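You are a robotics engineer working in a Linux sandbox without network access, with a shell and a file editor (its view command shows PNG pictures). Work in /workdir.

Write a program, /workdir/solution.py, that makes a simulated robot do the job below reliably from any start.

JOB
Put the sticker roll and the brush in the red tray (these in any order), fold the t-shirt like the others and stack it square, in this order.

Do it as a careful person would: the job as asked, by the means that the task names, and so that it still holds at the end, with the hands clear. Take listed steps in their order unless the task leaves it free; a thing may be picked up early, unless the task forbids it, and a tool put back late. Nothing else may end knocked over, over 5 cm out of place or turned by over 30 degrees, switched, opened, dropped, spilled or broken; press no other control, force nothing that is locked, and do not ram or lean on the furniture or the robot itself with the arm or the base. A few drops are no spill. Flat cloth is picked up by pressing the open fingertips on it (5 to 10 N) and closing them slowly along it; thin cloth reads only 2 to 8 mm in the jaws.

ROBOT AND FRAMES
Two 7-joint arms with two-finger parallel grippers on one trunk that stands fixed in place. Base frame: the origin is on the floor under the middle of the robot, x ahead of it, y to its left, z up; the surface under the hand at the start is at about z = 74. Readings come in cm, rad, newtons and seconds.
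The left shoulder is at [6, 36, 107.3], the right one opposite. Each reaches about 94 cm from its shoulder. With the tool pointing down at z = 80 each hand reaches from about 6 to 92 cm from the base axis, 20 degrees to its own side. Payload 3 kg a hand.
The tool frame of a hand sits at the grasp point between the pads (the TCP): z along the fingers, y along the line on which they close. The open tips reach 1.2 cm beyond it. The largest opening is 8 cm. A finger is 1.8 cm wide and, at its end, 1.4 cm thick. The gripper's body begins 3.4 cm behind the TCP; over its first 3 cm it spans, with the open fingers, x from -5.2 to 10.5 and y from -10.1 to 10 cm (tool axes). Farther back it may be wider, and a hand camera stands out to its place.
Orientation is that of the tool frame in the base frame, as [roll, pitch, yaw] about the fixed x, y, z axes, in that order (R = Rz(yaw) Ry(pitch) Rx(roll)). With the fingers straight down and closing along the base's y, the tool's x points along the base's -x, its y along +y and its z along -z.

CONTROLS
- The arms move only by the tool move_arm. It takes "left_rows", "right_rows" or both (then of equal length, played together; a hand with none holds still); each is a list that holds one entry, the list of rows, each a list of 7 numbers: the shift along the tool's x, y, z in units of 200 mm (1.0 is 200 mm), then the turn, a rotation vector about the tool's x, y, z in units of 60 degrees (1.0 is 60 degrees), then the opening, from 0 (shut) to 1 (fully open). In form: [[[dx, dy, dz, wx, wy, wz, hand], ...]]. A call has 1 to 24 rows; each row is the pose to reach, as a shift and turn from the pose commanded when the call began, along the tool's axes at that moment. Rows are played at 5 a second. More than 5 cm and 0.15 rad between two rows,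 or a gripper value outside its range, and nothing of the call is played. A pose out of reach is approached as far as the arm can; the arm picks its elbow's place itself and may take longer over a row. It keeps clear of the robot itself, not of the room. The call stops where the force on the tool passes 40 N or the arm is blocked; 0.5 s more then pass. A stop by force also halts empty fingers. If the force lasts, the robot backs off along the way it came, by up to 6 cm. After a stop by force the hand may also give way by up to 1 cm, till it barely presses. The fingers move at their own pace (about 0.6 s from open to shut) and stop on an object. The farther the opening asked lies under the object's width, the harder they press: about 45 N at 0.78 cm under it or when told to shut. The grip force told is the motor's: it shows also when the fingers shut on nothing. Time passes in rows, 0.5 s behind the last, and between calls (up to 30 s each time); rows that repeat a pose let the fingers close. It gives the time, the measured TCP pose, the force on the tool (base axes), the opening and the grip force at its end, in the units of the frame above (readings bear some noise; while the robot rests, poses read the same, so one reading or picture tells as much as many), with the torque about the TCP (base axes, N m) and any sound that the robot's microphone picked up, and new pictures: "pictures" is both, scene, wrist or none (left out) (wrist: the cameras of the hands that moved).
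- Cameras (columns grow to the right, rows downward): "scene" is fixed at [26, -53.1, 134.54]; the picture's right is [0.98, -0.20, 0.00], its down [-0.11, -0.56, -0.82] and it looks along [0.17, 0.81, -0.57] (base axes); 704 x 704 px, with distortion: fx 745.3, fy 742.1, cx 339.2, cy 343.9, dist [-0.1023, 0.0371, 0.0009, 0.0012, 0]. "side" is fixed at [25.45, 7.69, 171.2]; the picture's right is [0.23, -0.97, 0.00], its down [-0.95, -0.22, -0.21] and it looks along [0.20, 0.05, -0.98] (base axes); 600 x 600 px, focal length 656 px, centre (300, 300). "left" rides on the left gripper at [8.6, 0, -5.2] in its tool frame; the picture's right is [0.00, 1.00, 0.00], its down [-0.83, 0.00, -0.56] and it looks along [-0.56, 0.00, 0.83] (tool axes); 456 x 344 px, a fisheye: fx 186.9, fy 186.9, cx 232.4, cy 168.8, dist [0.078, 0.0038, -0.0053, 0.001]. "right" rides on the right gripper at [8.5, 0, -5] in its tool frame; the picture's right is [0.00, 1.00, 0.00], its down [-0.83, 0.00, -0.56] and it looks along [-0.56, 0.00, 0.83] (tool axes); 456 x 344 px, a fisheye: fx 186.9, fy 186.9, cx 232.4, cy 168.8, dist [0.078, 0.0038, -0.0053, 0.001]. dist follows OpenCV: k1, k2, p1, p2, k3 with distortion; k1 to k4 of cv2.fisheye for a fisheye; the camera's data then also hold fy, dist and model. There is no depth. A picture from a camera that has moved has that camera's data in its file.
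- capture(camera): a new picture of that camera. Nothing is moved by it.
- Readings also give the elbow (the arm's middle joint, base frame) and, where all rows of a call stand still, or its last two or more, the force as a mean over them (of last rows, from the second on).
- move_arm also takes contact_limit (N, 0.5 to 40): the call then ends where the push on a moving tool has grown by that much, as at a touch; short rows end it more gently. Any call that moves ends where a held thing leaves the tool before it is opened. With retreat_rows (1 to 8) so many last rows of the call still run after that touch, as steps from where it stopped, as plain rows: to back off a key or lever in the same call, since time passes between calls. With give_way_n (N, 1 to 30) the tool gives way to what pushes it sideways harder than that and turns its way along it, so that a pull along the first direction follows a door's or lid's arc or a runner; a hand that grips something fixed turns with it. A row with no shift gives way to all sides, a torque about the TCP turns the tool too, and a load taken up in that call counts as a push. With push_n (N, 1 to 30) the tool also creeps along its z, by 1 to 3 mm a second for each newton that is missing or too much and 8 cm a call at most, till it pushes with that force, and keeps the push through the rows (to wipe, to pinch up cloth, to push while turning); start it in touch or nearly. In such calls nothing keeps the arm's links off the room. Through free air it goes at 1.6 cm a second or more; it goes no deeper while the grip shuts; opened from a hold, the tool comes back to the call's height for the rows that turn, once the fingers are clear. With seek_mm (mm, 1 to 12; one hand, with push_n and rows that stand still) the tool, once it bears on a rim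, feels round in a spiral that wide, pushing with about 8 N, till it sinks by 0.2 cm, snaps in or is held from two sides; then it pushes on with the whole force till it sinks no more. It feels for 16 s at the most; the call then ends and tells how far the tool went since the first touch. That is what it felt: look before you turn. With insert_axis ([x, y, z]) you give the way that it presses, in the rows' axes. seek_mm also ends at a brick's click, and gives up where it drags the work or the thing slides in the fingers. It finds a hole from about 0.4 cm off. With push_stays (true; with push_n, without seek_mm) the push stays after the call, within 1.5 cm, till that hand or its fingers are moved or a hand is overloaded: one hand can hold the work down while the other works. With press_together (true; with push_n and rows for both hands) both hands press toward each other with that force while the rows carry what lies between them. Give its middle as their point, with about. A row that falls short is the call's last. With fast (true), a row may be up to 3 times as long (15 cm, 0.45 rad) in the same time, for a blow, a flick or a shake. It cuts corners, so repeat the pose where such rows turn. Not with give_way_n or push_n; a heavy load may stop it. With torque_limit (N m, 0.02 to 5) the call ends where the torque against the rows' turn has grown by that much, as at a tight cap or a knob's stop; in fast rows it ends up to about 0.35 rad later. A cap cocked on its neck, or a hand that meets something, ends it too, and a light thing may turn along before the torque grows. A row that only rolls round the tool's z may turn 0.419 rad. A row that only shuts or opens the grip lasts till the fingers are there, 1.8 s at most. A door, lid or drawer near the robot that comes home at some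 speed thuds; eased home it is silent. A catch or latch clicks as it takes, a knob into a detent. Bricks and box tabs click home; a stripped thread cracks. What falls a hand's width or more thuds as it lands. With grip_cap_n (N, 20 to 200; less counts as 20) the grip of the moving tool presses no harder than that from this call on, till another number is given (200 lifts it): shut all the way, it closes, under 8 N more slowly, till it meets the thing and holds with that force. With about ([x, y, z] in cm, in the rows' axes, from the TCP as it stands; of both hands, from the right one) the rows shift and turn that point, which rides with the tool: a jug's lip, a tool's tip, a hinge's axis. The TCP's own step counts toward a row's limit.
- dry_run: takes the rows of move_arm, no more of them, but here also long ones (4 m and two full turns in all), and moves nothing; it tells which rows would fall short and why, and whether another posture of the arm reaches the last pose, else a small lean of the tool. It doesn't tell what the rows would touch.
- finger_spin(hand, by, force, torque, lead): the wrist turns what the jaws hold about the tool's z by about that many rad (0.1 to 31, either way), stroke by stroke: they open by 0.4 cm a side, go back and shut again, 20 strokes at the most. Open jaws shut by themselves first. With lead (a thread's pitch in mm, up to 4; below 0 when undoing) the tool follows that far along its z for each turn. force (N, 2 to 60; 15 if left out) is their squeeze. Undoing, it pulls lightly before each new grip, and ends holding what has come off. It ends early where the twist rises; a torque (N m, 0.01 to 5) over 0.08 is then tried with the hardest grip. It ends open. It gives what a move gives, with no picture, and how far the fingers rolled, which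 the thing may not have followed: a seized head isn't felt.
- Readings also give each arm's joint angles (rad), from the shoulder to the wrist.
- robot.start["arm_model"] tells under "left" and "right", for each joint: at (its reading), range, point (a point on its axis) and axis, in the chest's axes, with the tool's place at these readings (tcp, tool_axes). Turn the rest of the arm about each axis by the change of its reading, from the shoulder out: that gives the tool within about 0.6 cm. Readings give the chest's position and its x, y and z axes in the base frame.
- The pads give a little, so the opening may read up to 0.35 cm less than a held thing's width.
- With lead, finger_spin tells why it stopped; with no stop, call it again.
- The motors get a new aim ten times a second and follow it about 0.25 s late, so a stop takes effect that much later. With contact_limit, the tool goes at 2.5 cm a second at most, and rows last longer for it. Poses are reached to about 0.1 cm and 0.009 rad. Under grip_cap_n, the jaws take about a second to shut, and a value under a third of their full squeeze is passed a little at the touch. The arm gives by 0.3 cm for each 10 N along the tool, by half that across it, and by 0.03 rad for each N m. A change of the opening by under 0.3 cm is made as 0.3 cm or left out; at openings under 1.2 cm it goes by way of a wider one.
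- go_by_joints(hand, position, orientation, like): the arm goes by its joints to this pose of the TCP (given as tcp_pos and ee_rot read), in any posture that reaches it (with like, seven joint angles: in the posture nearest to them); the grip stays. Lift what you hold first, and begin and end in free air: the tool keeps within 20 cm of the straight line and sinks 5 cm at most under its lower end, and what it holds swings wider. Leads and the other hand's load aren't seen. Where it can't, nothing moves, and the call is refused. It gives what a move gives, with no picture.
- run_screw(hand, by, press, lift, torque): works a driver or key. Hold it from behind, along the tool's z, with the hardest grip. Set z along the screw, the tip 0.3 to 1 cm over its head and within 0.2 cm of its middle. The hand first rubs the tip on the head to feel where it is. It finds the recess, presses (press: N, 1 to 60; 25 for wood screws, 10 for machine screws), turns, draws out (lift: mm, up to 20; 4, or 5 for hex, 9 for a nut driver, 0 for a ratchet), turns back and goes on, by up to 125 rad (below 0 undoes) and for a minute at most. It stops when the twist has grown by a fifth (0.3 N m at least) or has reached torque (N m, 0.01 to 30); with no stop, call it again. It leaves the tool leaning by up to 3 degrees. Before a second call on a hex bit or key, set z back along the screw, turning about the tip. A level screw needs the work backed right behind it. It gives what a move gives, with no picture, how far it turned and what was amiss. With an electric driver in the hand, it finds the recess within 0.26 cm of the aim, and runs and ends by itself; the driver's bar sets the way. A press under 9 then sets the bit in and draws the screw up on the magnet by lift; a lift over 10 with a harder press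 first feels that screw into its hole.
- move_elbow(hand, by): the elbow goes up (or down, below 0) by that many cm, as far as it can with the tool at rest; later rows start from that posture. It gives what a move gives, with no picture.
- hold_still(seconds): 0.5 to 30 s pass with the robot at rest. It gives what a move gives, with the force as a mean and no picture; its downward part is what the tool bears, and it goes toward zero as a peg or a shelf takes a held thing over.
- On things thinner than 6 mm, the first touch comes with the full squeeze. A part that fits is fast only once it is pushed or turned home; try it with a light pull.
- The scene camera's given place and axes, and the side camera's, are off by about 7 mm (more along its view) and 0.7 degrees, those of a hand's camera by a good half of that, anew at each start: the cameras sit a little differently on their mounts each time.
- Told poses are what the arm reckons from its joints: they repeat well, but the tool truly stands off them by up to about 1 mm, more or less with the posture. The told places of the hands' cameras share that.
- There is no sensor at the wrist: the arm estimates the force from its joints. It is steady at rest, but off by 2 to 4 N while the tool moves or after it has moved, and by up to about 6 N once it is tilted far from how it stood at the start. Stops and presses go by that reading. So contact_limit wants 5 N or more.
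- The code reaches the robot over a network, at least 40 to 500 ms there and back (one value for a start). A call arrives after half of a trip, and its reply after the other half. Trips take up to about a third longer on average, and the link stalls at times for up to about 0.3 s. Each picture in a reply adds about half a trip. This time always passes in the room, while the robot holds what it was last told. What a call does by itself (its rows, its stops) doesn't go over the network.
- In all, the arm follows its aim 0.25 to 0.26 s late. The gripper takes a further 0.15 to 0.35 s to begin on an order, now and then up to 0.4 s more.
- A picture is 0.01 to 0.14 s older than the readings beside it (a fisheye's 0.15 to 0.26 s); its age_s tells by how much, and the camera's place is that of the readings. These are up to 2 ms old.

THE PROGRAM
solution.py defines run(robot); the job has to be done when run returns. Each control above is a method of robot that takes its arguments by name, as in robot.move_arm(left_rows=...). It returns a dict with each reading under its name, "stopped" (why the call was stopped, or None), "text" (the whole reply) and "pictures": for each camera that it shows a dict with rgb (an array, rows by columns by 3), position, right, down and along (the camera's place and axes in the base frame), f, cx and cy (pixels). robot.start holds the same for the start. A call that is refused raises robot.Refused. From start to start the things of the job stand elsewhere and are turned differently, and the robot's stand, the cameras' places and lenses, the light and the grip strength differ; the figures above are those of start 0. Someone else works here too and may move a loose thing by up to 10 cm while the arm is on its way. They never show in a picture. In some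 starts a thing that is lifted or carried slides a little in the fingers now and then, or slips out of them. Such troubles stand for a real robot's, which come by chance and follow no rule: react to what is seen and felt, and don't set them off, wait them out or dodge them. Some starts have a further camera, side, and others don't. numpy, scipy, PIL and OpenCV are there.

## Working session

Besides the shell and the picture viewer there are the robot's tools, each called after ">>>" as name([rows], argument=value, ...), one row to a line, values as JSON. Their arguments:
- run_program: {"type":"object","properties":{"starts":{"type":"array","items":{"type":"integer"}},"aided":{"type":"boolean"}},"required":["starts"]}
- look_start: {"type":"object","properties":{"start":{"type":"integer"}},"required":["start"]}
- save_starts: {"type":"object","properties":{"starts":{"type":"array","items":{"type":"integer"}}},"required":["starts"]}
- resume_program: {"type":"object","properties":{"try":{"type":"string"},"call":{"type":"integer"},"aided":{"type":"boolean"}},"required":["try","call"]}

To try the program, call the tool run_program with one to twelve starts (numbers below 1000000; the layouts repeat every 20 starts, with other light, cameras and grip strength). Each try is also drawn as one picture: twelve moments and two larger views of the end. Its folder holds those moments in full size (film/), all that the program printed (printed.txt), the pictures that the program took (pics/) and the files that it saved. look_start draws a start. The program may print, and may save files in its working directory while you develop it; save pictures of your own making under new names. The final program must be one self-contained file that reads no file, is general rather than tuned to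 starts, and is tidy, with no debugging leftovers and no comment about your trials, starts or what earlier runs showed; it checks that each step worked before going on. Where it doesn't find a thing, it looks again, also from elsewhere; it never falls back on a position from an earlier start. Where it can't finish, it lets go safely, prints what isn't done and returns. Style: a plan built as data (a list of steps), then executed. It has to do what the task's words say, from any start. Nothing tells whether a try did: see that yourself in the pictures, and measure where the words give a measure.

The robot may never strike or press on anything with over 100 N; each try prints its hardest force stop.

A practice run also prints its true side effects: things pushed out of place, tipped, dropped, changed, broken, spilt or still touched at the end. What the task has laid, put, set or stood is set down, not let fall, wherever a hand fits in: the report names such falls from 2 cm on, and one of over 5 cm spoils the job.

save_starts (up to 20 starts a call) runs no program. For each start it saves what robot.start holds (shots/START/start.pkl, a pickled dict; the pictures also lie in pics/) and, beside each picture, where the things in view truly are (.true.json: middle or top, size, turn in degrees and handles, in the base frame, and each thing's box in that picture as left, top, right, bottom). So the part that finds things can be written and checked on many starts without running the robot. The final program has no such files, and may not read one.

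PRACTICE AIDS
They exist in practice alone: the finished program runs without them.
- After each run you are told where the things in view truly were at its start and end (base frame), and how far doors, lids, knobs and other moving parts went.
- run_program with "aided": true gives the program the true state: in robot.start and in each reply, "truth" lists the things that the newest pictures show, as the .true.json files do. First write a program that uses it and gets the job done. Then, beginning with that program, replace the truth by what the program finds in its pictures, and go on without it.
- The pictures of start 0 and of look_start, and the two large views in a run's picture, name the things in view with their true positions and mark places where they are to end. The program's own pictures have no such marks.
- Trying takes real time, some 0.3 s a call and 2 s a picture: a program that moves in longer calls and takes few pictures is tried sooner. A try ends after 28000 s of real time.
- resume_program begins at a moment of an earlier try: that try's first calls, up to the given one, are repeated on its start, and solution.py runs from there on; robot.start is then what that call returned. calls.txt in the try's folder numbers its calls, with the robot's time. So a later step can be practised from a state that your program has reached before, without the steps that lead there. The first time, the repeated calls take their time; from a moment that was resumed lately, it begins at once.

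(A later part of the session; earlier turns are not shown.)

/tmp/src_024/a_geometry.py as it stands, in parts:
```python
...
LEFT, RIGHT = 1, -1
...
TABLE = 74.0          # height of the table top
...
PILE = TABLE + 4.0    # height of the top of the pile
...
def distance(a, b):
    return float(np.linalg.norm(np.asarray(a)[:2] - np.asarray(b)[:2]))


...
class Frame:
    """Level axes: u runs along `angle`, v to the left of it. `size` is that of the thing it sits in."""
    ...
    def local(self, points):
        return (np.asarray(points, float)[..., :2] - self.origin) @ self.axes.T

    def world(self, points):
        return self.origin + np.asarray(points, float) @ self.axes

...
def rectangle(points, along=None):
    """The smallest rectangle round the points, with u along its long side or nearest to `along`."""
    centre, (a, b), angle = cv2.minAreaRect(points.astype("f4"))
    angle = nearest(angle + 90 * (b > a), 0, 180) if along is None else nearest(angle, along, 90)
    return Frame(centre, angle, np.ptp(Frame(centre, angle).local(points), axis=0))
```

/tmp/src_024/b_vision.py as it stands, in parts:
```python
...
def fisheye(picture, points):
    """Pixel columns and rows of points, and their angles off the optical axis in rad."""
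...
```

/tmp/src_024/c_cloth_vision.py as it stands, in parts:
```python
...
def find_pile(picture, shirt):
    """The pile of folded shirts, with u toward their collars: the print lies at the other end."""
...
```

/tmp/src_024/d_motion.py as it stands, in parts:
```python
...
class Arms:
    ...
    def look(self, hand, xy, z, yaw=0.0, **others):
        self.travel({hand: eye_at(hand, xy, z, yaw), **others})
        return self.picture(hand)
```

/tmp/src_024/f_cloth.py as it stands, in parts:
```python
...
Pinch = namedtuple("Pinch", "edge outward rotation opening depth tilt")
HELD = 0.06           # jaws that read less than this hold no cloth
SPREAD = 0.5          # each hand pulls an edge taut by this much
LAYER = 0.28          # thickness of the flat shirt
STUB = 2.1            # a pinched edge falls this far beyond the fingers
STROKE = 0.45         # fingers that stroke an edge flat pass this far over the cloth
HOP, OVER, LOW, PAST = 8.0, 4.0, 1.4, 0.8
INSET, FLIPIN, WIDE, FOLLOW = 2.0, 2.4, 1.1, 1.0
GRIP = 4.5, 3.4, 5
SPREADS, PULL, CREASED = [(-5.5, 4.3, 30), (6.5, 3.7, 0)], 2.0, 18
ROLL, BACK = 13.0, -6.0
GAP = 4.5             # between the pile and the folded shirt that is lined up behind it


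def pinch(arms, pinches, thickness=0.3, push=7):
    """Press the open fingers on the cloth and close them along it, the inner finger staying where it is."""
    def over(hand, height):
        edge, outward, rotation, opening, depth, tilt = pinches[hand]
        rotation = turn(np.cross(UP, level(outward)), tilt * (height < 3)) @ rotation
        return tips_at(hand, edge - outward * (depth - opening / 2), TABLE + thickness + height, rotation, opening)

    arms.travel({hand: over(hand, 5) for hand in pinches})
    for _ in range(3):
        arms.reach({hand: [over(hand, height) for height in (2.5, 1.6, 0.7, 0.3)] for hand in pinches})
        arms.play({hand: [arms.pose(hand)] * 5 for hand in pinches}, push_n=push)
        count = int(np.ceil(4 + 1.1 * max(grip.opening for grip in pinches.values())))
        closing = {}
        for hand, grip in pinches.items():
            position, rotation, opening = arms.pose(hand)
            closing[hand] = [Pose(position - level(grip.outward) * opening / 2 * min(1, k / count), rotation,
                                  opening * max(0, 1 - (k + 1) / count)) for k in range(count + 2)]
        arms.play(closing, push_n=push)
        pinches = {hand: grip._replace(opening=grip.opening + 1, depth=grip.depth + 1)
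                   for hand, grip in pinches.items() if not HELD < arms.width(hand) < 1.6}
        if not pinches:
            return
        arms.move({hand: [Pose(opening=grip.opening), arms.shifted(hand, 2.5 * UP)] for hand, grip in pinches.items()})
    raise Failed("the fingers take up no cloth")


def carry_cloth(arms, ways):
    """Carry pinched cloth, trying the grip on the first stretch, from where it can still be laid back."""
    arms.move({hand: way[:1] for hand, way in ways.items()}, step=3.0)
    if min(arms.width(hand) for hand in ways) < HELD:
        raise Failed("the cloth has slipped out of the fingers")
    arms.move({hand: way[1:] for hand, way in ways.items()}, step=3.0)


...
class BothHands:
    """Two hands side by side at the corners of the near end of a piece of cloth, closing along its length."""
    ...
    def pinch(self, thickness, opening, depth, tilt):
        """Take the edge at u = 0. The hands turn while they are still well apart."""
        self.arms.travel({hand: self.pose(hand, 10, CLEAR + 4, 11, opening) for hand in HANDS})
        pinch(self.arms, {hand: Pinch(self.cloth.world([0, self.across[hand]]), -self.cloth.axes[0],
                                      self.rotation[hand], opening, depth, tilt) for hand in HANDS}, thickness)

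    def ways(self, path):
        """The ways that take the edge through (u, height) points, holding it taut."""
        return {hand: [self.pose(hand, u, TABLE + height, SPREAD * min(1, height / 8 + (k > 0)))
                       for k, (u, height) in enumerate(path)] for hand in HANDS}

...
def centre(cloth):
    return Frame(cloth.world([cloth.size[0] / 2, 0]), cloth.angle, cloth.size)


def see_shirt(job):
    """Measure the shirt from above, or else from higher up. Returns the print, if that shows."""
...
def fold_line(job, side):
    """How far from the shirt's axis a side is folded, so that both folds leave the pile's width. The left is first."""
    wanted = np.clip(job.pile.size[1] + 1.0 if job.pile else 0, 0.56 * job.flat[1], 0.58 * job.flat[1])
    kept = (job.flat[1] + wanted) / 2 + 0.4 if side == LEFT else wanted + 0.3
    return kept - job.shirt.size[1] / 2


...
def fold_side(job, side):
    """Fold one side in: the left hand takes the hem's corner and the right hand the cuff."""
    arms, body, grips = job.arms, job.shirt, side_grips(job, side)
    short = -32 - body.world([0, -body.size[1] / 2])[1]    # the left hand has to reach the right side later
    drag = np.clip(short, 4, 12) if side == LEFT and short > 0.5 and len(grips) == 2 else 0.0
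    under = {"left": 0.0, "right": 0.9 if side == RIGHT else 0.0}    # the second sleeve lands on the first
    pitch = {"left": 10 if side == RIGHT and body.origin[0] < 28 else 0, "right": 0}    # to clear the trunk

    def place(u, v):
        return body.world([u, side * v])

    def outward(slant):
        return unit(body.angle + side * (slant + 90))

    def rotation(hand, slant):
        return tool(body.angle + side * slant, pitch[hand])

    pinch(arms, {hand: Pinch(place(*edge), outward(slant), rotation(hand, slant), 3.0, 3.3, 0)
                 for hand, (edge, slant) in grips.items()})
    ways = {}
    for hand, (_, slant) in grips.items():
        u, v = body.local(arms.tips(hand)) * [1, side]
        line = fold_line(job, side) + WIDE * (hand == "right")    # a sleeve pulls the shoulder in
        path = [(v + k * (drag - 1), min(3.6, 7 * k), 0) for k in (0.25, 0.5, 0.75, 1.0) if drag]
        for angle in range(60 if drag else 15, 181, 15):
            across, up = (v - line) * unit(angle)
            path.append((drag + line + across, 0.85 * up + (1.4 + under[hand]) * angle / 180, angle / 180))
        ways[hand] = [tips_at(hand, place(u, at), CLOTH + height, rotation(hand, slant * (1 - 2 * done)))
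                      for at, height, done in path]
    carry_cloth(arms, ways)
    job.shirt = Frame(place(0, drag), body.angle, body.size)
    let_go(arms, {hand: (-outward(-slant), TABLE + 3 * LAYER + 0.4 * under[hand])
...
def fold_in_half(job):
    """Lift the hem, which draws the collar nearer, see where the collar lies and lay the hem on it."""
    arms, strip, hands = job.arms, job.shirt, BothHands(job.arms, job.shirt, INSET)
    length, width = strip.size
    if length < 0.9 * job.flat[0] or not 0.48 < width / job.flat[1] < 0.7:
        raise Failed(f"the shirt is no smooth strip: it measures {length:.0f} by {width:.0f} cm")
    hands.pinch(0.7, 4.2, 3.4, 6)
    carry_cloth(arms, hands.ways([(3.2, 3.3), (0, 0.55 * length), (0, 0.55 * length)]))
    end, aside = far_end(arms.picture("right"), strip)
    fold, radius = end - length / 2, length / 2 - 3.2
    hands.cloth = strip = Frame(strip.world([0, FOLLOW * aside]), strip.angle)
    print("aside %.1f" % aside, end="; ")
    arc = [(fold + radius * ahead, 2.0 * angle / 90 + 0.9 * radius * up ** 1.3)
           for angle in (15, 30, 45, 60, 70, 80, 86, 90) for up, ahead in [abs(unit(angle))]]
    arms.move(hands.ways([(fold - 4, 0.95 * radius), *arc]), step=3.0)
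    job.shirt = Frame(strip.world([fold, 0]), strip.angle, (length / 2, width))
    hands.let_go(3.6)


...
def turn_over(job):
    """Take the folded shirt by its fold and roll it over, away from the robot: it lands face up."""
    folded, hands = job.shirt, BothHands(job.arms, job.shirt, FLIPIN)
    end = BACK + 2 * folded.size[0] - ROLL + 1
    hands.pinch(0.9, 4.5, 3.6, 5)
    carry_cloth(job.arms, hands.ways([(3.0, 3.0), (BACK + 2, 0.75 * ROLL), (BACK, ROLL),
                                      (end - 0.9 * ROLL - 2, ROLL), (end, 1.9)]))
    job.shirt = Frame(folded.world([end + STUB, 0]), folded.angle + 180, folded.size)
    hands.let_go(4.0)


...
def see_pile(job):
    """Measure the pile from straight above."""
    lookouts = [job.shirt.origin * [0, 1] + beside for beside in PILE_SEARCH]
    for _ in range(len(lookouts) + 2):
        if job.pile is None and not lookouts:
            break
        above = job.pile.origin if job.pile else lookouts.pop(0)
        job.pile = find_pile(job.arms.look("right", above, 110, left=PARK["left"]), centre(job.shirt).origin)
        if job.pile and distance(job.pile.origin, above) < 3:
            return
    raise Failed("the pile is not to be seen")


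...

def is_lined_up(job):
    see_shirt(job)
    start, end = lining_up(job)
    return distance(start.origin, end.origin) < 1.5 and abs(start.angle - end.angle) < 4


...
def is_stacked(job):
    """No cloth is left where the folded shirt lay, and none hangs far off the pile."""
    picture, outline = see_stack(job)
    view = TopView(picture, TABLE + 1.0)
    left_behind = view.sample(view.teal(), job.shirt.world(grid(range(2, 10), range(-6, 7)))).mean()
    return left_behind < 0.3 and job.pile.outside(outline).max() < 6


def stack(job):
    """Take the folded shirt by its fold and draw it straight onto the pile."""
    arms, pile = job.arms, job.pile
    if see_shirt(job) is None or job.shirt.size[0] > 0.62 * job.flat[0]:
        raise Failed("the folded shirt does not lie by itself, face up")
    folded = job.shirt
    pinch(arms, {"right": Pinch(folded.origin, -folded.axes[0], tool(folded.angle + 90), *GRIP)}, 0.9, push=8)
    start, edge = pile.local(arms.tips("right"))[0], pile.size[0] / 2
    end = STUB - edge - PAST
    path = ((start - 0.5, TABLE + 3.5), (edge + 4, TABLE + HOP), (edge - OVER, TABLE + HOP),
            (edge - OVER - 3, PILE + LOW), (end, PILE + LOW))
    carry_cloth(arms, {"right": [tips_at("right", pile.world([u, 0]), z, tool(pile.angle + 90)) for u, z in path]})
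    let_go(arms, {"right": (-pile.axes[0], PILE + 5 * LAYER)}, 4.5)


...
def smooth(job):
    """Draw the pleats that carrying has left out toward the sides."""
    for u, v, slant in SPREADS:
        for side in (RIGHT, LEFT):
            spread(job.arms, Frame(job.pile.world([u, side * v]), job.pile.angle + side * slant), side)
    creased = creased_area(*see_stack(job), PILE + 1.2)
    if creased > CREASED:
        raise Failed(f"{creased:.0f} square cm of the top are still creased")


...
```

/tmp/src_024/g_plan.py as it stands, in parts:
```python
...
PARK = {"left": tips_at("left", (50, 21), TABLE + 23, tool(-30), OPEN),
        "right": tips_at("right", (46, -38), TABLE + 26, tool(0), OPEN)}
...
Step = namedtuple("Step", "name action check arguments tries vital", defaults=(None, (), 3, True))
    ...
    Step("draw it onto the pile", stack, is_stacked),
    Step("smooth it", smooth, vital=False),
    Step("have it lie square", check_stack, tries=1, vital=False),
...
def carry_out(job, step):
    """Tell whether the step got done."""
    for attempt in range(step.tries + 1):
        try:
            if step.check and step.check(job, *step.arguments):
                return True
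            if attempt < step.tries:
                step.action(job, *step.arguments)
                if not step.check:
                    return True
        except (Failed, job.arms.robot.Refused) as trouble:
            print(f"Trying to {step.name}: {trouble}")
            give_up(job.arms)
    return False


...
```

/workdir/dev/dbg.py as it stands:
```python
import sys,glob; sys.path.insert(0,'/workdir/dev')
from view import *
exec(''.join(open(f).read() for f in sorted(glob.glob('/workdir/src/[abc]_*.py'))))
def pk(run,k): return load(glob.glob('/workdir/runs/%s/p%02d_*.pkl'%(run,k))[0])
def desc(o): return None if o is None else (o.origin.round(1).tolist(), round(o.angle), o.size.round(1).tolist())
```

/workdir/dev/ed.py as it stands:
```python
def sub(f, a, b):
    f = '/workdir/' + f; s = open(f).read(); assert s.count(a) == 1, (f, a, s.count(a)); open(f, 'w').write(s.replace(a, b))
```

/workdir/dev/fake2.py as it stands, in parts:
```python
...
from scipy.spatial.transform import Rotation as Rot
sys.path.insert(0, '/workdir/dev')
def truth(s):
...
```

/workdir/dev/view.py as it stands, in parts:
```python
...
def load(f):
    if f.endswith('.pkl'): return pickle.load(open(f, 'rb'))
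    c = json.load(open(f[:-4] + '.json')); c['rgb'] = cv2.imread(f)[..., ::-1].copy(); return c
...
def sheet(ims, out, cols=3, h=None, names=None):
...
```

```bash
cd /workdir; python3 - <<'E'
import sys,re; sys.path.insert(0,'/workdir/dev')
from ed import sub
F='src/f_cloth.py'
s=open(F).read(); a=s.index('HELD = 0.06'); b=s.index('def pinch(arms')
s=s[:a]+'''HELD = 0.06           # jaws that read less than this hold no cloth
TAUT = 0.5            # each hand pulls an edge taut by this much
LAYER = 0.28          # thickness of the flat shirt
STUB = 2.1            # a pinched edge falls this far beyond the fingers
STROKE = 0.45         # fingers that stroke an edge flat pass this far over the cloth
ROLL_OVER = 15.0      # the fold is lifted this high to turn the shirt over
GAP = 4.5             # between the pile and the folded shirt that is lined up behind it
PULL = 2.0            # a smoothing finger draws the cloth this far
SPREADS = [(-5.5, 4.3, 30), (6.5, 3.7, 0)]    # where it does so: u and v on the pile, and the slant toward the fold


'''+s[b:]
s=s.replace('SPREAD * min(','TAUT * min(')
open(F,'w').write(s)
sub(F,'''    drag = np.clip(short, 4, 12) if side == LEFT and short > 0.5 and len(grips) == 2 else 0.0
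''','''    drag = np.clip(short - 2, 2, 10) if side == LEFT and short > 0.5 and len(grips) == 2 else 0.0
''')
sub(F,'''        line = fold_line(job, side) + WIDE * (hand == "right")    # a sleeve pulls the shoulder in
        path = [(v + k * (drag - 1), min(3.6, 7 * k), 0) for k in (0.25, 0.5, 0.75, 1.0) if drag]''','''        line = fold_line(job, side) + 1.1 * (hand == "right")    # a sleeve pulls the shoulder in
        path = [(v + k * (drag + 1), min(3.6, 7 * k), 0) for k in (0.25, 0.5, 0.75, 1.0) if drag]''')
sub(F,'BothHands(job.arms, job.shirt, INSET)','BothHands(job.arms, job.shirt, 3.2)')
sub(F,'''    hands.cloth = strip = Frame(strip.world([0, FOLLOW * aside]), strip.angle)
    print("aside %.1f" % aside, end="; ")
''','''    hands.cloth = Frame(strip.world([0, aside]), strip.angle)
''')
sub(F,'job.shirt = Frame(strip.world([fold, 0]), strip.angle, (length / 2, width))','job.shirt = Frame(strip.world([fold, aside]), strip.angle, (length / 2, width))')
sub(F,'''    end = BACK + 2 * folded.size[0] - ROLL + 1
    hands.pinch(0.9, 4.5, 3.6, 5)
    carry_cloth(job.arms, hands.ways([(3.0, 3.0), (BACK + 2, 0.75 * ROLL), (BACK, ROLL),
                                      (end - 0.9 * ROLL - 2, ROLL), (end, 1.9)]))''','''    back = -6.0    # drawn back first, it stays within reach
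    end = back + 2 * folded.size[0] - ROLL_OVER + 1
    hands.pinch(0.9, 4.5, 3.6, 5)
    carry_cloth(job.arms, hands.ways([(3.0, 3.0), (back + 2, 0.75 * ROLL_OVER), (back, ROLL_OVER),
                                      (end - 0.9 * ROLL_OVER - 2, ROLL_OVER), (end, 1.9)]))''')
sub(F,'*GRIP)}, 0.9, push=8)','4.5, 3.4, 5)}, 0.9, push=8)')
sub(F,'''    end = STUB - edge - PAST
    path = ((start - 0.5, TABLE + 3.5), (edge + 4, TABLE + HOP), (edge - OVER, TABLE + HOP),
            (edge - OVER - 3, PILE + LOW), (end, PILE + LOW))''','''    path = ((start - 0.5, TABLE + 3.5), (edge + 4, PILE + 3), (edge - 3.5, PILE + 3),
            (edge - 6.5, PILE + LOW), (STUB - edge - 0.7, PILE + LOW))''')
sub(F,'if creased > CREASED:','if creased > 24:')
sub(F,'PULL = 2.0 ','LOW, FLIPIN = 2.4, 2.4\nPULL = 2.0 ')
sub(F,'''    for _ in range(len(lookouts) + 2):
        if job.pile is None and not lookouts:
            break
        above = job.pile.origin if job.pile else lookouts.pop(0)
        job.pile = find_pile(job.arms.look("right", above, 110, left=PARK["left"]), centre(job.shirt).origin)
        if job.pile and distance(job.pile.origin, above) < 3:
            return
''','''    pile = job.pile
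    for _ in range(len(lookouts) + 2):
        if pile is None and not lookouts:
            break
        above = pile.origin if pile else lookouts.pop(0)
        pile = find_pile(job.arms.look("right", above, 110, left=PARK["left"]), centre(job.shirt).origin)
        if pile and distance(pile.origin, above) < 3:
            job.pile = pile
            return
''')
sub(F,'''def is_lined_up(job):
    see_shirt(job)''','''def is_lined_up(job):
    see_pile(job)
    see_shirt(job)''')
G='src/g_plan.py'
sub(G,'Step("smooth it", smooth, vital=False)','Step("smooth it", smooth, tries=2, vital=False)')
sub(G,'''        except (Failed, job.arms.robot.Refused) as trouble:
            print(f"Trying''','''        except Exception as trouble:    # a refusal or a senseless picture also spoils only this try
            print(f"Trying''')
E
cat > dev/var.py <<'E'
VAR = {k: dict(FLIPIN=[2.4, 3.4][i % 2], LOW=[2.4, 3.0][i // 2 % 2]) for i, k in enumerate([1, 2, 3, 5, 6, 7, 9, 11, 12, 13, 16, 17])}
E
./build.sh dev/sigs.py dev/var.py dev/hook.py; cd /tmp/w/r; python3 /workdir/dev/fake2.py 8 2>&1 | cut -c1-600 | tail -20; cd /workdir; python3 - <<'E'
exec(open('/workdir/dev/dbg.py').read())
# does find_pile separate the pile from the lined-up package, seen from above the pile?
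for r in sorted(glob.glob('/workdir/runs/024_*')):
    a=find_pile(load(sorted(glob.glob(r+'/p*see_pile.pkl'))[-1]),(70,-10)); b=find_pile(load(sorted(glob.glob(r+'/p*is_stacked.pkl'))[0]),a.world([28,0]))
    print(r[-3:],desc(a),b and (a.local(b.origin).round(1),round(b.angle-a.angle,1),b.size.round(1)))
E
```

```text
; 0.40/0.40 0.40/0.40 reach 0 [50.2 20.8]; 0.40/0.40 alved 0 [25.2 20.8]; 0.40/0.40 ce_up -180 [25.2 20.8]; ed_up 10 [25.2 20.8]; 0.40 cr 0 cr 0 end [-5.7 -0. ] 0.1 [-0.6 -0.5] [-0.6 -0.5]; Done
== 8 time 321 [('roll', [-4.0, -0.1], 30), ('brush', [3.0, -0.0], 90)]
160 ([42.6, -48.1], 1, [23.2, 20.8]) (array([-0., -0.]), 0.0, array([23. , 20.7]))
162 ([51.9, -65.7], -7, [23.3, 20.9]) (array([-0.,  0.]), -0.0, array([23.2, 20.9]))
164 ([53.2, -66.0], 22, [23.3, 20.9]) (array([-0. , -0.1]), 0.3, array([23.3, 21. ]))
166 ([55.0, -10.5], -175, [23.9, 21.7]) (array([13.8, 33. ]), 177.1, array([23.2, 20.7]))
167 ([52.3, -56.0], 26, [23.2, 20.8]) (array([-0.1, -0.1]), 0.4, array([23.3, 20.9]))
168 ([53.6, -58.3], 4, [23.3, 20.9]) (array([-0., -0.]), -0.1, array([23.4, 21. ]))
169 ([37.9, -58.0], 8, [23.1, 20.9]) (array([ 0. , -0.1]), 0.8, array([23.2, 20.8]))
170 ([57.1, -50.0], 0, [23.2, 20.7]) (array([-0.,  0.]), 0.0, array([23. , 20.7]))
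173 ([46.4, -56.7], 9, [23.2, 20.9]) (array([-0., -0.]), -0.0, array([23.1, 20.9]))
174 ([44.7, -64.0], -4, [23.2, 20.9]) (array([-0. , -0.1]), 0.9, array([23.1, 20.8]))
177 ([57.2, -56.0], 24, [23.3, 20.9]) (array([ 0., -0.]), -0.0, array([23.3, 20.9]))
178 ([52.2, -63.1], -7, [23.2, 20.9]) (array([-0., -0.]), 0.1, array([23.2, 20.9]))
```

>>> run_program(starts=[181,182,183,185,186,187,189,191,192,193,196,197])

```text
start 181: the program ran to its end; ended at 431 s after 196 calls; force stops 0; side effects: none; picture: runs/025_start181/film.png
truly, at the start (base frame, cm): sticker roll middle [58.7, 4.5, 75.5], turned 97.0 degrees; red tray top [43.0, 13.0, 74.4], turned 90.0 degrees; brush middle [59.5, 21.5, 75.2], turned -55.0 degrees; teal t-shirt middle [60.9, -23.0, 74.2], its own corners (two of the hem, then the upper outer ends) [[34.9, -41.2, 74.2], [34.9, -4.8, 74.3], [73.6, 4.5, 74.3], [73.6, -50.4, 74.3]], the middle of its top edge [83.3, -23.0, 74.2], 100% lying open; red tray middle [43.0, 13.0, 75.5], turned -90.0 degrees; box lid middle [91.0, 29.0, 84.2], turned -86.0 degrees; shoe box middle [91.0, 29.0, 79.8], turned -86.0 degrees
truly, at the end (base frame, cm): sticker roll middle [42.8, 16.8, 75.9], turned 62.0 degrees; red tray top [43.0, 13.0, 74.4], turned 90.0 degrees; brush middle [42.9, 9.9, 75.6], turned 1.0 degrees; teal t-shirt middle [47.9, -61.0, 79.2], its own corners (two of the hem, then the upper outer ends) [[60.1, -58.4, 79.2], [58.8, -67.9, 79.0], [52.2, -55.3, 79.6], [49.8, -66.4, 79.1]], the middle of its top edge [59.6, -62.3, 79.8], 28% lying open; red tray middle [43.0, 13.0, 75.5], turned -90.0 degrees; folded teal t-shirt middle [48.2, -61.1, 77.1], turned -98.0 degrees; folded teal t-shirt middle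 [49.5, -61.6, 75.0], turned -100.0 degrees; box lid middle [91.0, 29.0, 84.2], turned -86.0 degrees
2.4 2.4; SHORT 73.8 stopped in row 6 (left hand): the held thing left the tool; the commanded pose is now the measured one reach [('l', [55.0, 7.0, 82.0], [43.0, 17.0, 82.0])]
Trying to put the sticker roll in the tray: the arm was stopped (stopped in row 6 (left hand): the held thing left the tool; the commanded pose is now the measured one)
0.30/0.34 0.38/0.37 reach 0 [49.9 20.9]; 0.35/0.56 alved -1 [24.7 21.1]; 0.67/0.77 ce_up 175 [24.8 21.3]; ed_up -9 [24.5 21.3]; 0.45 cr 40 cr 16 end [-5.1  0.2] 2.4 [1.1 1.2] [0.9 0.3]; Done

start 182: the program ran to its end; ended at 351 s after 168 calls; force stops 0; side effects: none; picture: runs/025_start182/film.png
truly, at the start (base frame, cm): sticker roll middle [59.9, 9.1, 75.5], turned 88.0 degrees; red tray top [43.0, 13.0, 74.4], turned 90.0 degrees; brush middle [64.0, 18.9, 75.2], turned 26.0 degrees; teal t-shirt middle [60.9, -23.0, 74.2], its own corners (two of the hem, then the upper outer ends) [[34.9, -41.2, 74.2], [34.9, -4.8, 74.3], [73.6, 4.5, 74.3], [73.6, -50.4, 74.3]], the middle of its top edge [83.3, -23.0, 74.2], 100% lying open; red tray middle [43.0, 13.0, 75.5], turned -90.0 degrees; box lid middle [91.0, 29.0, 84.2], turned -86.0 degrees
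truly, at the end (base frame, cm): sticker roll middle [43.2, 17.3, 75.9], turned 69.0 degrees; red tray top [43.0, 13.0, 74.4], turned 90.0 degrees; brush middle [42.9, 10.1, 75.6], turned 1.0 degrees; teal t-shirt middle [51.0, -66.6, 79.1], its own corners (two of the hem, then the upper outer ends) [[63.1, -63.9, 78.3], [61.9, -73.2, 78.4], [55.8, -61.0, 79.6], [52.2, -72.1, 79.1]], the middle of its top edge [62.7, -70.0, 78.3], 27% lying open; red tray middle [43.0, 13.0, 75.5], turned -90.0 degrees; folded teal t-shirt middle [50.3, -65.3, 77.1], turned -99.0 degrees; folded teal t-shirt middle [52.6, -66.0, 75.0], turned -100.0 degrees; box lid middle [91.0, 29.0, 84.2], turned -86.0 degrees
3.4 2.4; 0.38/0.34 0.32/0.38 reach 0 [49.7 20.8]; 0.66/0.46 alved 2 [24.6 21.2]; 0.73/0.81 ce_up -182 [25.8 21. ]; ed_up -9 [25.  21.1]; 0.49 cr 50 cr 7 end [-5.2 -1.7] -6.4 [1.  0.1] [1. 2.]; Done

start 183: the program ran to its end; ended at 383 s after 186 calls; force stops 0; side effects: none; picture: runs/025_start183/film.png
truly, at the start (base frame, cm): sticker roll middle [58.1, 14.9, 75.5], turned 82.0 degrees; red tray top [43.0, 18.0, 74.4], turned 90.0 degrees; brush middle [74.8, 15.4, 75.2], turned -83.0 degrees; teal t-shirt middle [60.9, -18.0, 74.2], its own corners (two of the hem, then the upper outer ends) [[34.9, -36.2, 74.2], [34.9, 0.2, 74.3], [73.6, 9.5, 74.3], [73.6, -45.5, 74.3]], the middle of its top edge [83.3, -18.0, 74.2], 100% lying open; folded teal t-shirt middle [46.3, -50.6, 77.1], turned -92.0 degrees; folded teal t-shirt middle [47.2, -50.4, 75.0], turned -94.0 degrees; red tray middle [43.0, 18.0, 75.5], turned -90.0 degrees; box lid middle [91.0, 34.0, 84.2], turned -86.0 degrees; shoe box middle [91.0, 34.0, 79.8], turned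 -86.0 degrees
truly, at the end (base frame, cm): sticker roll middle [43.1, 21.9, 75.9], turned 64.0 degrees; red tray top [43.0, 18.0, 74.4], turned 90.0 degrees; brush middle [42.8, 15.0, 75.6], turned 179.0 degrees; teal t-shirt middle [45.5, -51.1, 79.1], its own corners (two of the hem, then the upper outer ends) [[57.2, -47.2, 79.1], [57.0, -56.1, 79.1], [48.9, -45.6, 79.5], [48.5, -55.9, 79.1]], the middle of its top edge [57.3, -52.8, 79.1], 28% lying open; red tray middle [43.0, 18.0, 75.5], turned -90.0 degrees; folded teal t-shirt middle [46.2, -50.5, 77.1], turned -92.0 degrees; folded teal t-shirt middle [47.4, -50.4, 75.0], turned -94.0 degrees; box lid middle [91.0, 34.0, 84.2], turned -86.0 degrees
2.4 3.0; SHORT 69.1 stopped in row 5 (left hand): the held thing left the tool; the commanded pose is now the measured one reach [('l', [56.0, 16.0, 82.0], [43.0, 22.0, 82.0])]
Trying to put the sticker roll in the tray: the arm was stopped (stopped in row 5 (left hand): the held thing left the tool; the commanded pose is now the measured one)
touch 77.1; 0.48/0.36 0.36/0.41 reach 0 [49.9 20.8]; 0.66/0.70 alved 1 [24.6 21.4]; 0.78/0.80 ce_up -180 [25.5 21.4]; ed_up -3 [25.1 21.6]; 0.49 cr 33 cr 6 end [-5.2 -1.2] -3.7 [ 1.2 -0.1] [1.  1.6]; Done

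start 185: the program ran to its end; ended at 352 s after 180 calls; force stops 0; side effects: none; picture: runs/025_start185/film.png
truly, at the start (base frame, cm): sticker roll middle [65.5, 8.5, 75.5], turned -83.0 degrees; red tray top [38.0, 13.0, 74.4], turned 90.0 degrees; brush middle [53.2, 7.6, 75.2], turned 74.0 degrees; teal t-shirt middle [55.9, -23.0, 74.2], its own corners (two of the hem, then the upper outer ends) [[29.9, -41.2, 74.2], [29.9, -4.8, 74.3], [68.6, 4.5, 74.3], [68.6, -50.5, 74.3]], the middle of its top edge [78.3, -23.0, 74.2], 100% lying open; box lid middle [86.0, 29.0, 84.2], turned -86.0 degrees; shoe box middle [86.0, 29.0, 79.8], turned -86.0 degrees; red tray middle [38.0, 13.0, 75.5], turned -90.0 degrees
truly, at the end (base frame, cm): sticker roll middle [37.8, 15.7, 75.9], turned -105.0 degrees; red tray top [38.0, 13.0, 74.4], turned 90.0 degrees; brush middle [37.5, 10.1, 75.6], turned -179.0 degrees; teal t-shirt middle [46.2, -65.7, 79.1], its own corners (two of the hem, then the upper outer ends) [[58.3, -59.4, 79.2], [59.0, -69.3, 79.2], [48.6, -59.4, 79.5], [48.2, -71.6, 79.1]], the middle of its top edge [58.3, -65.8, 79.3], 28% lying open; red tray middle [38.0, 13.0, 75.5], turned -90.0 degrees; folded teal t-shirt middle [47.8, -64.8, 77.1], turned -84.0 degrees; folded teal t-shirt middle [49.0, -63.9, 75.0], turned -86.0 degrees; box lid middle [86.0, 29.0, 84.2], turned -86.0 degrees; shoe box middle [86.0, 29.0, 79.8], turned -86.0 degrees
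3.4 3.0; 0.33/0.37 0.51/0.44 reach 1 [49.6 20.8]; 0.37/0.51 alved 1 [24.7 22.3]; 0.81/0.75 ce_up -179 [24.8 21.8]; ed_up 8 [24.1 22.1]; 0.75 cr 42 cr 13 end [-6.5 -1.1] -6.5 [ 0.8 -0. ] [1.7 1.9]; Done

start 186: the program ran to its end; ended at 358 s after 180 calls; force stops 0; side effects: none; picture: runs/025_start186/film.png
truly, at the start (base frame, cm): sticker roll middle [53.6, 15.4, 75.5], turned 80.0 degrees; red tray top [38.0, 28.0, 74.4], turned 90.0 degrees; brush middle [62.7, 35.1, 75.2], turned -139.0 degrees; teal t-shirt middle [55.9, -8.0, 74.2], its own corners (two of the hem, then the upper outer ends) [[29.9, -26.2, 74.2], [29.9, 10.2, 74.3], [68.6, 19.5, 74.3], [68.6, -35.5, 74.3]], the middle of its top edge [78.3, -8.0, 74.2], 100% lying open; red tray middle [38.0, 28.0, 75.5], turned -90.0 degrees; box lid middle [86.0, 44.0, 84.2], turned -86.0 degrees; shoe box middle [86.0, 44.0, 79.8], turned -86.0 degrees
truly, at the end (base frame, cm): sticker roll middle [38.1, 32.1, 75.9], turned 60.0 degrees; red tray top [38.0, 28.0, 74.4], turned 90.0 degrees; brush middle [38.0, 24.8, 75.6], turned -180.0 degrees; teal t-shirt middle [42.8, -44.1, 79.1], its own corners (two of the hem, then the upper outer ends) [[54.8, -37.8, 79.1], [54.5, -47.1, 79.2], [43.0, -37.1, 80.2], [45.4, -49.3, 79.1]], the middle of its top edge [55.0, -44.8, 79.4], 29% lying open; folded teal t-shirt middle [43.9, -44.3, 77.1], turned -89.0 degrees; folded teal t-shirt middle [45.0, -43.9, 75.0], turned -91.0 degrees; red tray middle [38.0, 28.0, 75.5], turned -90.0 degrees; box lid middle [86.0, 44.0, 84.2], turned -86.0 degrees
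2.4 2.4; 0.25/0.32 0.25/0.35 reach 1 [50.  21.3]; 0.32/0.60 alved -1 [25.1 22.6]; 0.76/0.69 ce_up -181 [25.6 22.1]; ed_up 1 [25.3 22.4]; 0.37 cr 34 cr 7 end [-5.6 -0.5] -1.6 [0.8 0.7] [1.2 0.2]; Done

start 187: the program ran to its end; ended at 354 s after 180 calls; force stops 0; side effects: none; picture: runs/025_start187/film.png
truly, at the start (base frame, cm): sticker roll middle [60.4, 18.7, 75.5], turned -51.0 degrees; red tray top [38.0, 23.0, 74.4], turned 90.0 degrees; brush middle [65.0, 30.4, 75.2], turned 111.0 degrees; teal t-shirt middle [55.9, -13.0, 74.2], its own corners (two of the hem, then the upper outer ends) [[29.9, -31.2, 74.2], [29.9, 5.2, 74.3], [68.6, 14.5, 74.3], [68.6, -40.4, 74.3]], the middle of its top edge [78.3, -13.0, 74.2], 100% lying open; red tray middle [38.0, 23.0, 75.5], turned -90.0 degrees; folded teal t-shirt middle [52.3, -56.0, 77.1], turned -64.0 degrees; box lid middle [86.0, 39.0, 84.2], turned -86.0 degrees; folded teal t-shirt middle [53.0, -55.2, 75.0], turned -66.0 degrees
truly, at the end (base frame, cm): sticker roll middle [38.1, 20.2, 75.9], turned -71.0 degrees; red tray top [38.0, 23.0, 74.4], turned 90.0 degrees; brush middle [38.2, 26.0, 75.6], turned 180.0 degrees; teal t-shirt middle [52.7, -57.3, 79.0], its own corners (two of the hem, then the upper outer ends) [[62.9, -48.4, 77.7], [66.0, -56.4, 78.1], [52.5, -51.0, 79.7], [56.0, -62.4, 79.1]], the middle of its top edge [63.4, -53.6, 79.6], 28% lying open; red tray middle [38.0, 23.0, 75.5], turned -90.0 degrees; folded teal t-shirt middle [51.2, -56.5, 77.1], turned -65.0 degrees; folded teal t-shirt middle [52.7, -55.3, 75.0], turned -67.0 degrees; box lid middle [86.0, 39.0, 84.2], turned -86.0 degrees
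3.4 2.4; 0.37/0.39 0.46/0.37 reach 0 [49.9 21. ]; 0.55/0.67 alved 0 [24.9 22.9]; 0.74/0.78 ce_up 178 [24.7 22.3]; ed_up 27 [24.2 22.4]; 0.55 cr 42 cr 16 end [-5.5 -0.6] -4.8 [ 2.  -0.2] [0.6 2.5]; Done

start 189: the program ran to its end; ended at 338 s after 178 calls; force stops 0; side effects: none; picture: runs/025_start189/film.png
truly, at the start (base frame, cm): sticker roll middle [36.0, 33.6, 75.5], turned 97.0 degrees; red tray top [33.0, 18.0, 74.4], turned 90.0 degrees; brush middle [56.0, 21.8, 75.2], turned 162.0 degrees; teal t-shirt middle [50.9, -18.0, 74.2], its own corners (two of the hem, then the upper outer ends) [[24.9, -36.2, 74.2], [24.9, 0.2, 74.3], [63.6, 9.5, 74.3], [63.6, -45.5, 74.3]], the middle of its top edge [73.3, -18.0, 74.2], 100% lying open; red tray middle [33.0, 18.0, 75.5], turned -90.0 degrees; box lid middle [81.0, 34.0, 84.2], turned -86.0 degrees
truly, at the end (base frame, cm): sticker roll middle [33.3, 20.7, 75.9], turned 76.0 degrees; red tray top [33.0, 18.0, 74.4], turned 90.0 degrees; brush middle [33.1, 15.0, 75.6], turned -180.0 degrees; teal t-shirt middle [37.6, -58.6, 79.1], its own corners (two of the hem, then the upper outer ends) [[49.2, -52.4, 79.1], [51.2, -62.6, 78.8], [39.7, -52.6, 79.5], [40.4, -64.5, 79.1]], the middle of its top edge [49.3, -58.2, 79.0], 29% lying open; red tray middle [33.0, 18.0, 75.5], turned -90.0 degrees; folded teal t-shirt middle [37.8, -58.0, 77.1], turned -82.0 degrees; folded teal t-shirt middle [39.1, -56.9, 75.0], turned -84.0 degrees; box lid middle [81.0, 34.0, 84.2], turned -86.0 degrees; shoe box middle [81.0, 34.0, 79.8], turned -86.0 degrees
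2.4 3.0; 0.41/0.37 0.37/0.42 reach 0 [49.7 21. ]; 0.51/0.73 alved 0 [24.5 21.5]; 0.70/0.70 ce_up -179 [25.2 21.2]; ed_up 8 [25.1 21.5]; 0.53 cr 43 cr 14 end [-5.1 -0.9] -3.6 [ 1.7 -0.1] [0.6 1.8]; Done

start 191: the program ran to its end; ended at 334 s after 179 calls; force stops 0; side effects: none; picture: runs/025_start191/film.png
truly, at the start (base frame, cm): sticker roll middle [51.6, 15.4, 75.5], turned 71.0 degrees; red tray top [33.0, 23.0, 74.4], turned 90.0 degrees; brush middle [48.0, 24.9, 75.2], turned -17.0 degrees; teal t-shirt middle [50.9, -13.0, 74.2], its own corners (two of the hem, then the upper outer ends) [[24.9, -31.2, 74.2], [24.9, 5.2, 74.3], [63.6, 14.5, 74.3], [63.6, -40.4, 74.3]], the middle of its top edge [73.3, -13.0, 74.2], 100% lying open; box lid middle [81.0, 39.0, 84.2], turned -86.0 degrees; red tray middle [33.0, 23.0, 75.5], turned -90.0 degrees; shoe box middle [81.0, 39.0, 79.8], turned -86.0 degrees
truly, at the end (base frame, cm): sticker roll middle [33.2, 25.4, 75.9], turned 50.0 degrees; red tray top [33.0, 23.0, 74.4], turned 90.0 degrees; brush middle [33.1, 19.8, 75.6], turned 0.0 degrees; teal t-shirt middle [35.8, -52.4, 79.1], its own corners (two of the hem, then the upper outer ends) [[46.2, -44.9, 78.9], [48.8, -55.8, 79.4], [37.0, -46.3, 79.3], [38.0, -57.1, 79.1]], the middle of its top edge [47.6, -49.9, 79.3], 29% lying open; red tray middle [33.0, 23.0, 75.5], turned -90.0 degrees; folded teal t-shirt middle [37.1, -52.9, 77.1], turned -85.0 degrees; folded teal t-shirt middle [38.5, -52.0, 75.0], turned -87.0 degrees; box lid middle [81.0, 39.0, 84.2], turned -86.0 degrees; shoe box middle [81.0, 39.0, 79.8], turned -86.0 degrees
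3.4 3.0; 0.40/0.40 0.36/0.40 reach 2 [49.3 21.2]; 0.56/0.54 alved 3 [24.6 22.5]; 0.70/0.70 ce_up -176 [25.1 22.7]; ed_up 7 [24.7 22.8]; 0.40 cr 55 cr 8 end [-6.  -0.2] 7.1 [1.4 2.2] [1.8 0.3]; Done

start 192: the program ran to its end; ended at 365 s after 182 calls; force stops 0; side effects: none; picture: runs/025_start192/film.png
truly, at the start (base frame, cm): sticker roll middle [51.1, 10.7, 75.5], turned 172.0 degrees; red tray top [33.0, 13.0, 74.4], turned 90.0 degrees; brush middle [46.0, 20.5, 75.2], turned -118.0 degrees; teal t-shirt middle [50.9, -23.0, 74.2], its own corners (two of the hem, then the upper outer ends) [[24.9, -41.2, 74.2], [24.9, -4.8, 74.3], [63.6, 4.5, 74.3], [63.6, -50.4, 74.3]], the middle of its top edge [73.3, -23.0, 74.2], 100% lying open; box lid middle [81.0, 29.0, 84.2], turned -86.0 degrees; shoe box middle [81.0, 29.0, 79.8], turned -86.0 degrees; red tray middle [33.0, 13.0, 75.5], turned -90.0 degrees
truly, at the end (base frame, cm): sticker roll middle [33.2, 17.3, 75.9], turned 152.0 degrees; red tray top [33.0, 13.0, 74.4], turned 90.0 degrees; brush middle [33.5, 10.2, 75.6], turned 0.0 degrees; teal t-shirt middle [41.5, -64.2, 79.1], its own corners (two of the hem, then the upper outer ends) [[54.1, -60.5, 78.6], [53.8, -68.7, 79.2], [43.4, -58.0, 79.5], [43.0, -70.4, 79.1]], the middle of its top edge [53.3, -64.2, 79.4], 28% lying open; red tray middle [33.0, 13.0, 75.5], turned -90.0 degrees; box lid middle [81.0, 29.0, 84.2], turned -86.0 degrees; folded teal t-shirt middle [41.5, -63.8, 77.1], turned -89.0 degrees; folded teal t-shirt middle [42.7, -63.3, 75.0], turned -91.0 degrees; shoe box middle [81.0, 29.0, 79.8], turned -86.0 degrees
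2.4 2.4; 0.31/0.34 0.34/0.34 reach 1 [49.6 20.9]; 0.62/0.62 alved 1 [24.9 21.5]; 0.78/0.81 ce_up 183 [24.8 20.8]; ed_up 0 [24.3 21. ]; 0.31 cr 19 cr 12 end [-5.3  0.1] -0.8 [ 1.5 -0. ] [0.4 0.3]; Done

start 193: the program ran to its end; ended at 330 s after 169 calls; force stops 0; side effects: none; picture: runs/025_start193/film.png
truly, at the start (base frame, cm): sticker roll middle [49.3, 17.8, 75.5], turned 119.0 degrees; red tray top [33.0, 23.0, 74.4], turned 90.0 degrees; brush middle [49.6, 35.6, 75.2], turned 87.0 degrees; teal t-shirt middle [50.9, -13.0, 74.2], its own corners (two of the hem, then the upper outer ends) [[24.9, -31.2, 74.2], [24.9, 5.2, 74.3], [63.6, 14.5, 74.3], [63.6, -40.4, 74.3]], the middle of its top edge [73.3, -13.0, 74.2], 100% lying open; red tray middle [33.0, 23.0, 75.5], turned -90.0 degrees; box lid middle [81.0, 39.0, 84.2], turned -86.0 degrees; shoe box middle [81.0, 39.0, 79.8], turned -86.0 degrees
truly, at the end (base frame, cm): sticker roll middle [33.1, 25.6, 75.9], turned 99.0 degrees; red tray top [33.0, 23.0, 74.4], turned 90.0 degrees; brush middle [33.2, 19.9, 75.6], turned -180.0 degrees; teal t-shirt middle [46.3, -55.8, 79.1], its own corners (two of the hem, then the upper outer ends) [[57.5, -47.2, 78.0], [60.8, -57.8, 77.1], [46.9, -49.4, 79.6], [49.9, -61.0, 79.3]], the middle of its top edge [56.8, -54.3, 79.7], 28% lying open; red tray middle [33.0, 23.0, 75.5], turned -90.0 degrees; folded teal t-shirt middle [46.0, -56.8, 77.1], turned -81.0 degrees; folded teal t-shirt middle [47.6, -55.5, 75.0], turned -83.0 degrees; box lid middle [81.0, 39.0, 84.2], turned -86.0 degrees; shoe box middle [81.0, 39.0, 79.8], turned -86.0 degrees
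3.4 2.4; 0.34/0.40 0.38/0.40 reach 0 [49.7 21.1]; 0.49/0.49 alved 2 [24.9 21.8]; 0.74/0.72 ce_up -175 [24.1 21.4]; ed_up 12 [23.9 21.7]; 0.49 cr 26 cr 22 end [-5.8  0.2] 3.4 [1.6 2.1] [ 0.2 -0.3]; Done

start 196: the program ran to its end; ended at 331 s after 173 calls; force stops 0; side effects: none; picture: runs/025_start196/film.png
truly, at the start (base frame, cm): sticker roll middle [55.2, 2.1, 75.5], turned 109.0 degrees; red tray top [43.0, 13.0, 74.4], turned 90.0 degrees; brush middle [64.2, 23.7, 75.2], turned 21.0 degrees; teal t-shirt middle [60.9, -23.0, 74.2], its own corners (two of the hem, then the upper outer ends) [[34.9, -41.2, 74.2], [34.9, -4.8, 74.3], [73.6, 4.5, 74.3], [73.6, -50.4, 74.3]], the middle of its top edge [83.3, -23.0, 74.2], 100% lying open; red tray middle [43.0, 13.0, 75.5], turned -90.0 degrees; box lid middle [91.0, 29.0, 84.2], turned -86.0 degrees
truly, at the end (base frame, cm): sticker roll middle [43.1, 17.0, 75.9], turned 89.0 degrees; red tray top [43.0, 13.0, 74.4], turned 90.0 degrees; brush middle [43.1, 9.8, 75.6], turned -1.0 degrees; teal t-shirt middle [50.0, -65.5, 79.1], its own corners (two of the hem, then the upper outer ends) [[59.3, -56.7, 79.2], [63.4, -65.1, 79.2], [49.6, -58.9, 79.5], [54.5, -70.7, 79.1]], the middle of its top edge [61.0, -60.7, 79.2], 28% lying open; red tray middle [43.0, 13.0, 75.5], turned -90.0 degrees; folded teal t-shirt middle [50.8, -65.0, 77.1], turned -64.0 degrees; folded teal t-shirt middle [51.5, -64.2, 75.0], turned -66.0 degrees; box lid middle [91.0, 29.0, 84.2], turned -86.0 degrees
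2.4 3.0; 0.21/0.40 0.42/0.40 reach -1 [49.6 20.8]; 0.53/0.71 alved 1 [24.7 21.2]; 0.80/0.84 ce_up -175 [24.6 20.8]; ed_up 28 [24.6 21.1]; 0.53 cr 25 cr 4 end [-5.6  0.1] -2.3 [1.4 0.3] [1.  0.4]; Done

start 197: the program ran to its end; ended at 340 s after 173 calls; force stops 0; side effects: none; picture: runs/025_start197/film.png
truly, at the start (base frame, cm): sticker roll middle [60.1, 15.4, 75.5], turned 63.0 degrees; red tray top [43.0, 23.0, 74.4], turned 90.0 degrees; brush middle [62.5, 25.3, 75.2], turned 26.0 degrees; teal t-shirt middle [60.9, -13.0, 74.2], its own corners (two of the hem, then the upper outer ends) [[34.9, -31.2, 74.2], [34.9, 5.2, 74.3], [73.6, 14.5, 74.3], [73.6, -40.4, 74.3]], the middle of its top edge [83.3, -13.0, 74.2], 100% lying open; red tray middle [43.0, 23.0, 75.5], turned -90.0 degrees
truly, at the end (base frame, cm): sticker roll middle [43.0, 20.4, 75.9], turned 43.0 degrees; red tray top [43.0, 23.0, 74.4], turned 90.0 degrees; brush middle [43.1, 26.1, 75.6], turned -1.0 degrees; teal t-shirt middle [56.3, -56.7, 79.1], its own corners (two of the hem, then the upper outer ends) [[65.8, -47.6, 79.2], [69.1, -55.6, 79.2], [57.6, -50.2, 79.6], [60.2, -61.7, 79.1]], the middle of its top edge [67.9, -53.6, 79.1], 28% lying open; red tray middle [43.0, 23.0, 75.5], turned -90.0 degrees; folded teal t-shirt middle [57.0, -55.8, 77.1], turned -66.0 degrees; folded teal t-shirt middle [57.9, -54.9, 75.0], turned -68.0 degrees
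3.4 3.0; 0.34/0.37 0.38/0.38 reach 1 [49.9 21. ]; 0.62/0.72 alved 1 [24.4 21.5]; 0.78/0.78 ce_up -177 [25.2 21. ]; ed_up 26 [25.1 21.4]; 0.50 cr 31 cr 22 end [-5.8 -0.7] -5.2 [ 1.1 -0. ] [1.4 1.3]; Done
```

```bash
cd /workdir; rm -rf /tmp/src_025; cp -r src /tmp/src_025; python3 dev/show.py 025 3 190 is_face_up#-1:18,check_stack#-1:16 >/dev/null; python3 - <<'E'
exec(open('/workdir/dev/dbg.py').read())
ims=[];names=[]
for r in sorted(glob.glob('/workdir/runs/025_*')):
    c=load(sorted(glob.glob(r+'/p*[0-9]_stack.pkl'))[-1]); pile=find_pile(load(sorted(glob.glob(r+'/p*see_pile.pkl'))[-1]),(200,0))
    for c,f,z in ((c,Frame(pile.world([28.3,0]),pile.angle),75),(load(sorted(glob.glob(r+'/p*smooth.pkl'))[-1]),pile,79.2)):
        U,V=np.meshgrid(np.linspace(16,-16,240),np.linspace(16,-16,240),indexing='ij'); xy=f.world(np.dstack([U,V])); col,row,_=fisheye(c,np.dstack([xy,np.full(U.shape,z)]))
        im=np.clip(255*(cv2.remap(c['rgb'],col.astype('f4'),row.astype('f4'),cv2.INTER_CUBIC)/255.)**.7,0,255).astype('u1')
        cv2.rectangle(im,(int(120-10.75*7.5),int(120-12.2*7.5)),(int(120+10.75*7.5),int(120+12.2*7.5)),(255,0,255),1)
        ims.append(im); names.append(r[-3:])
sheet(ims,'/workdir/v/a.jpg',6,240,names)
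E
```

```text
(no output)
```

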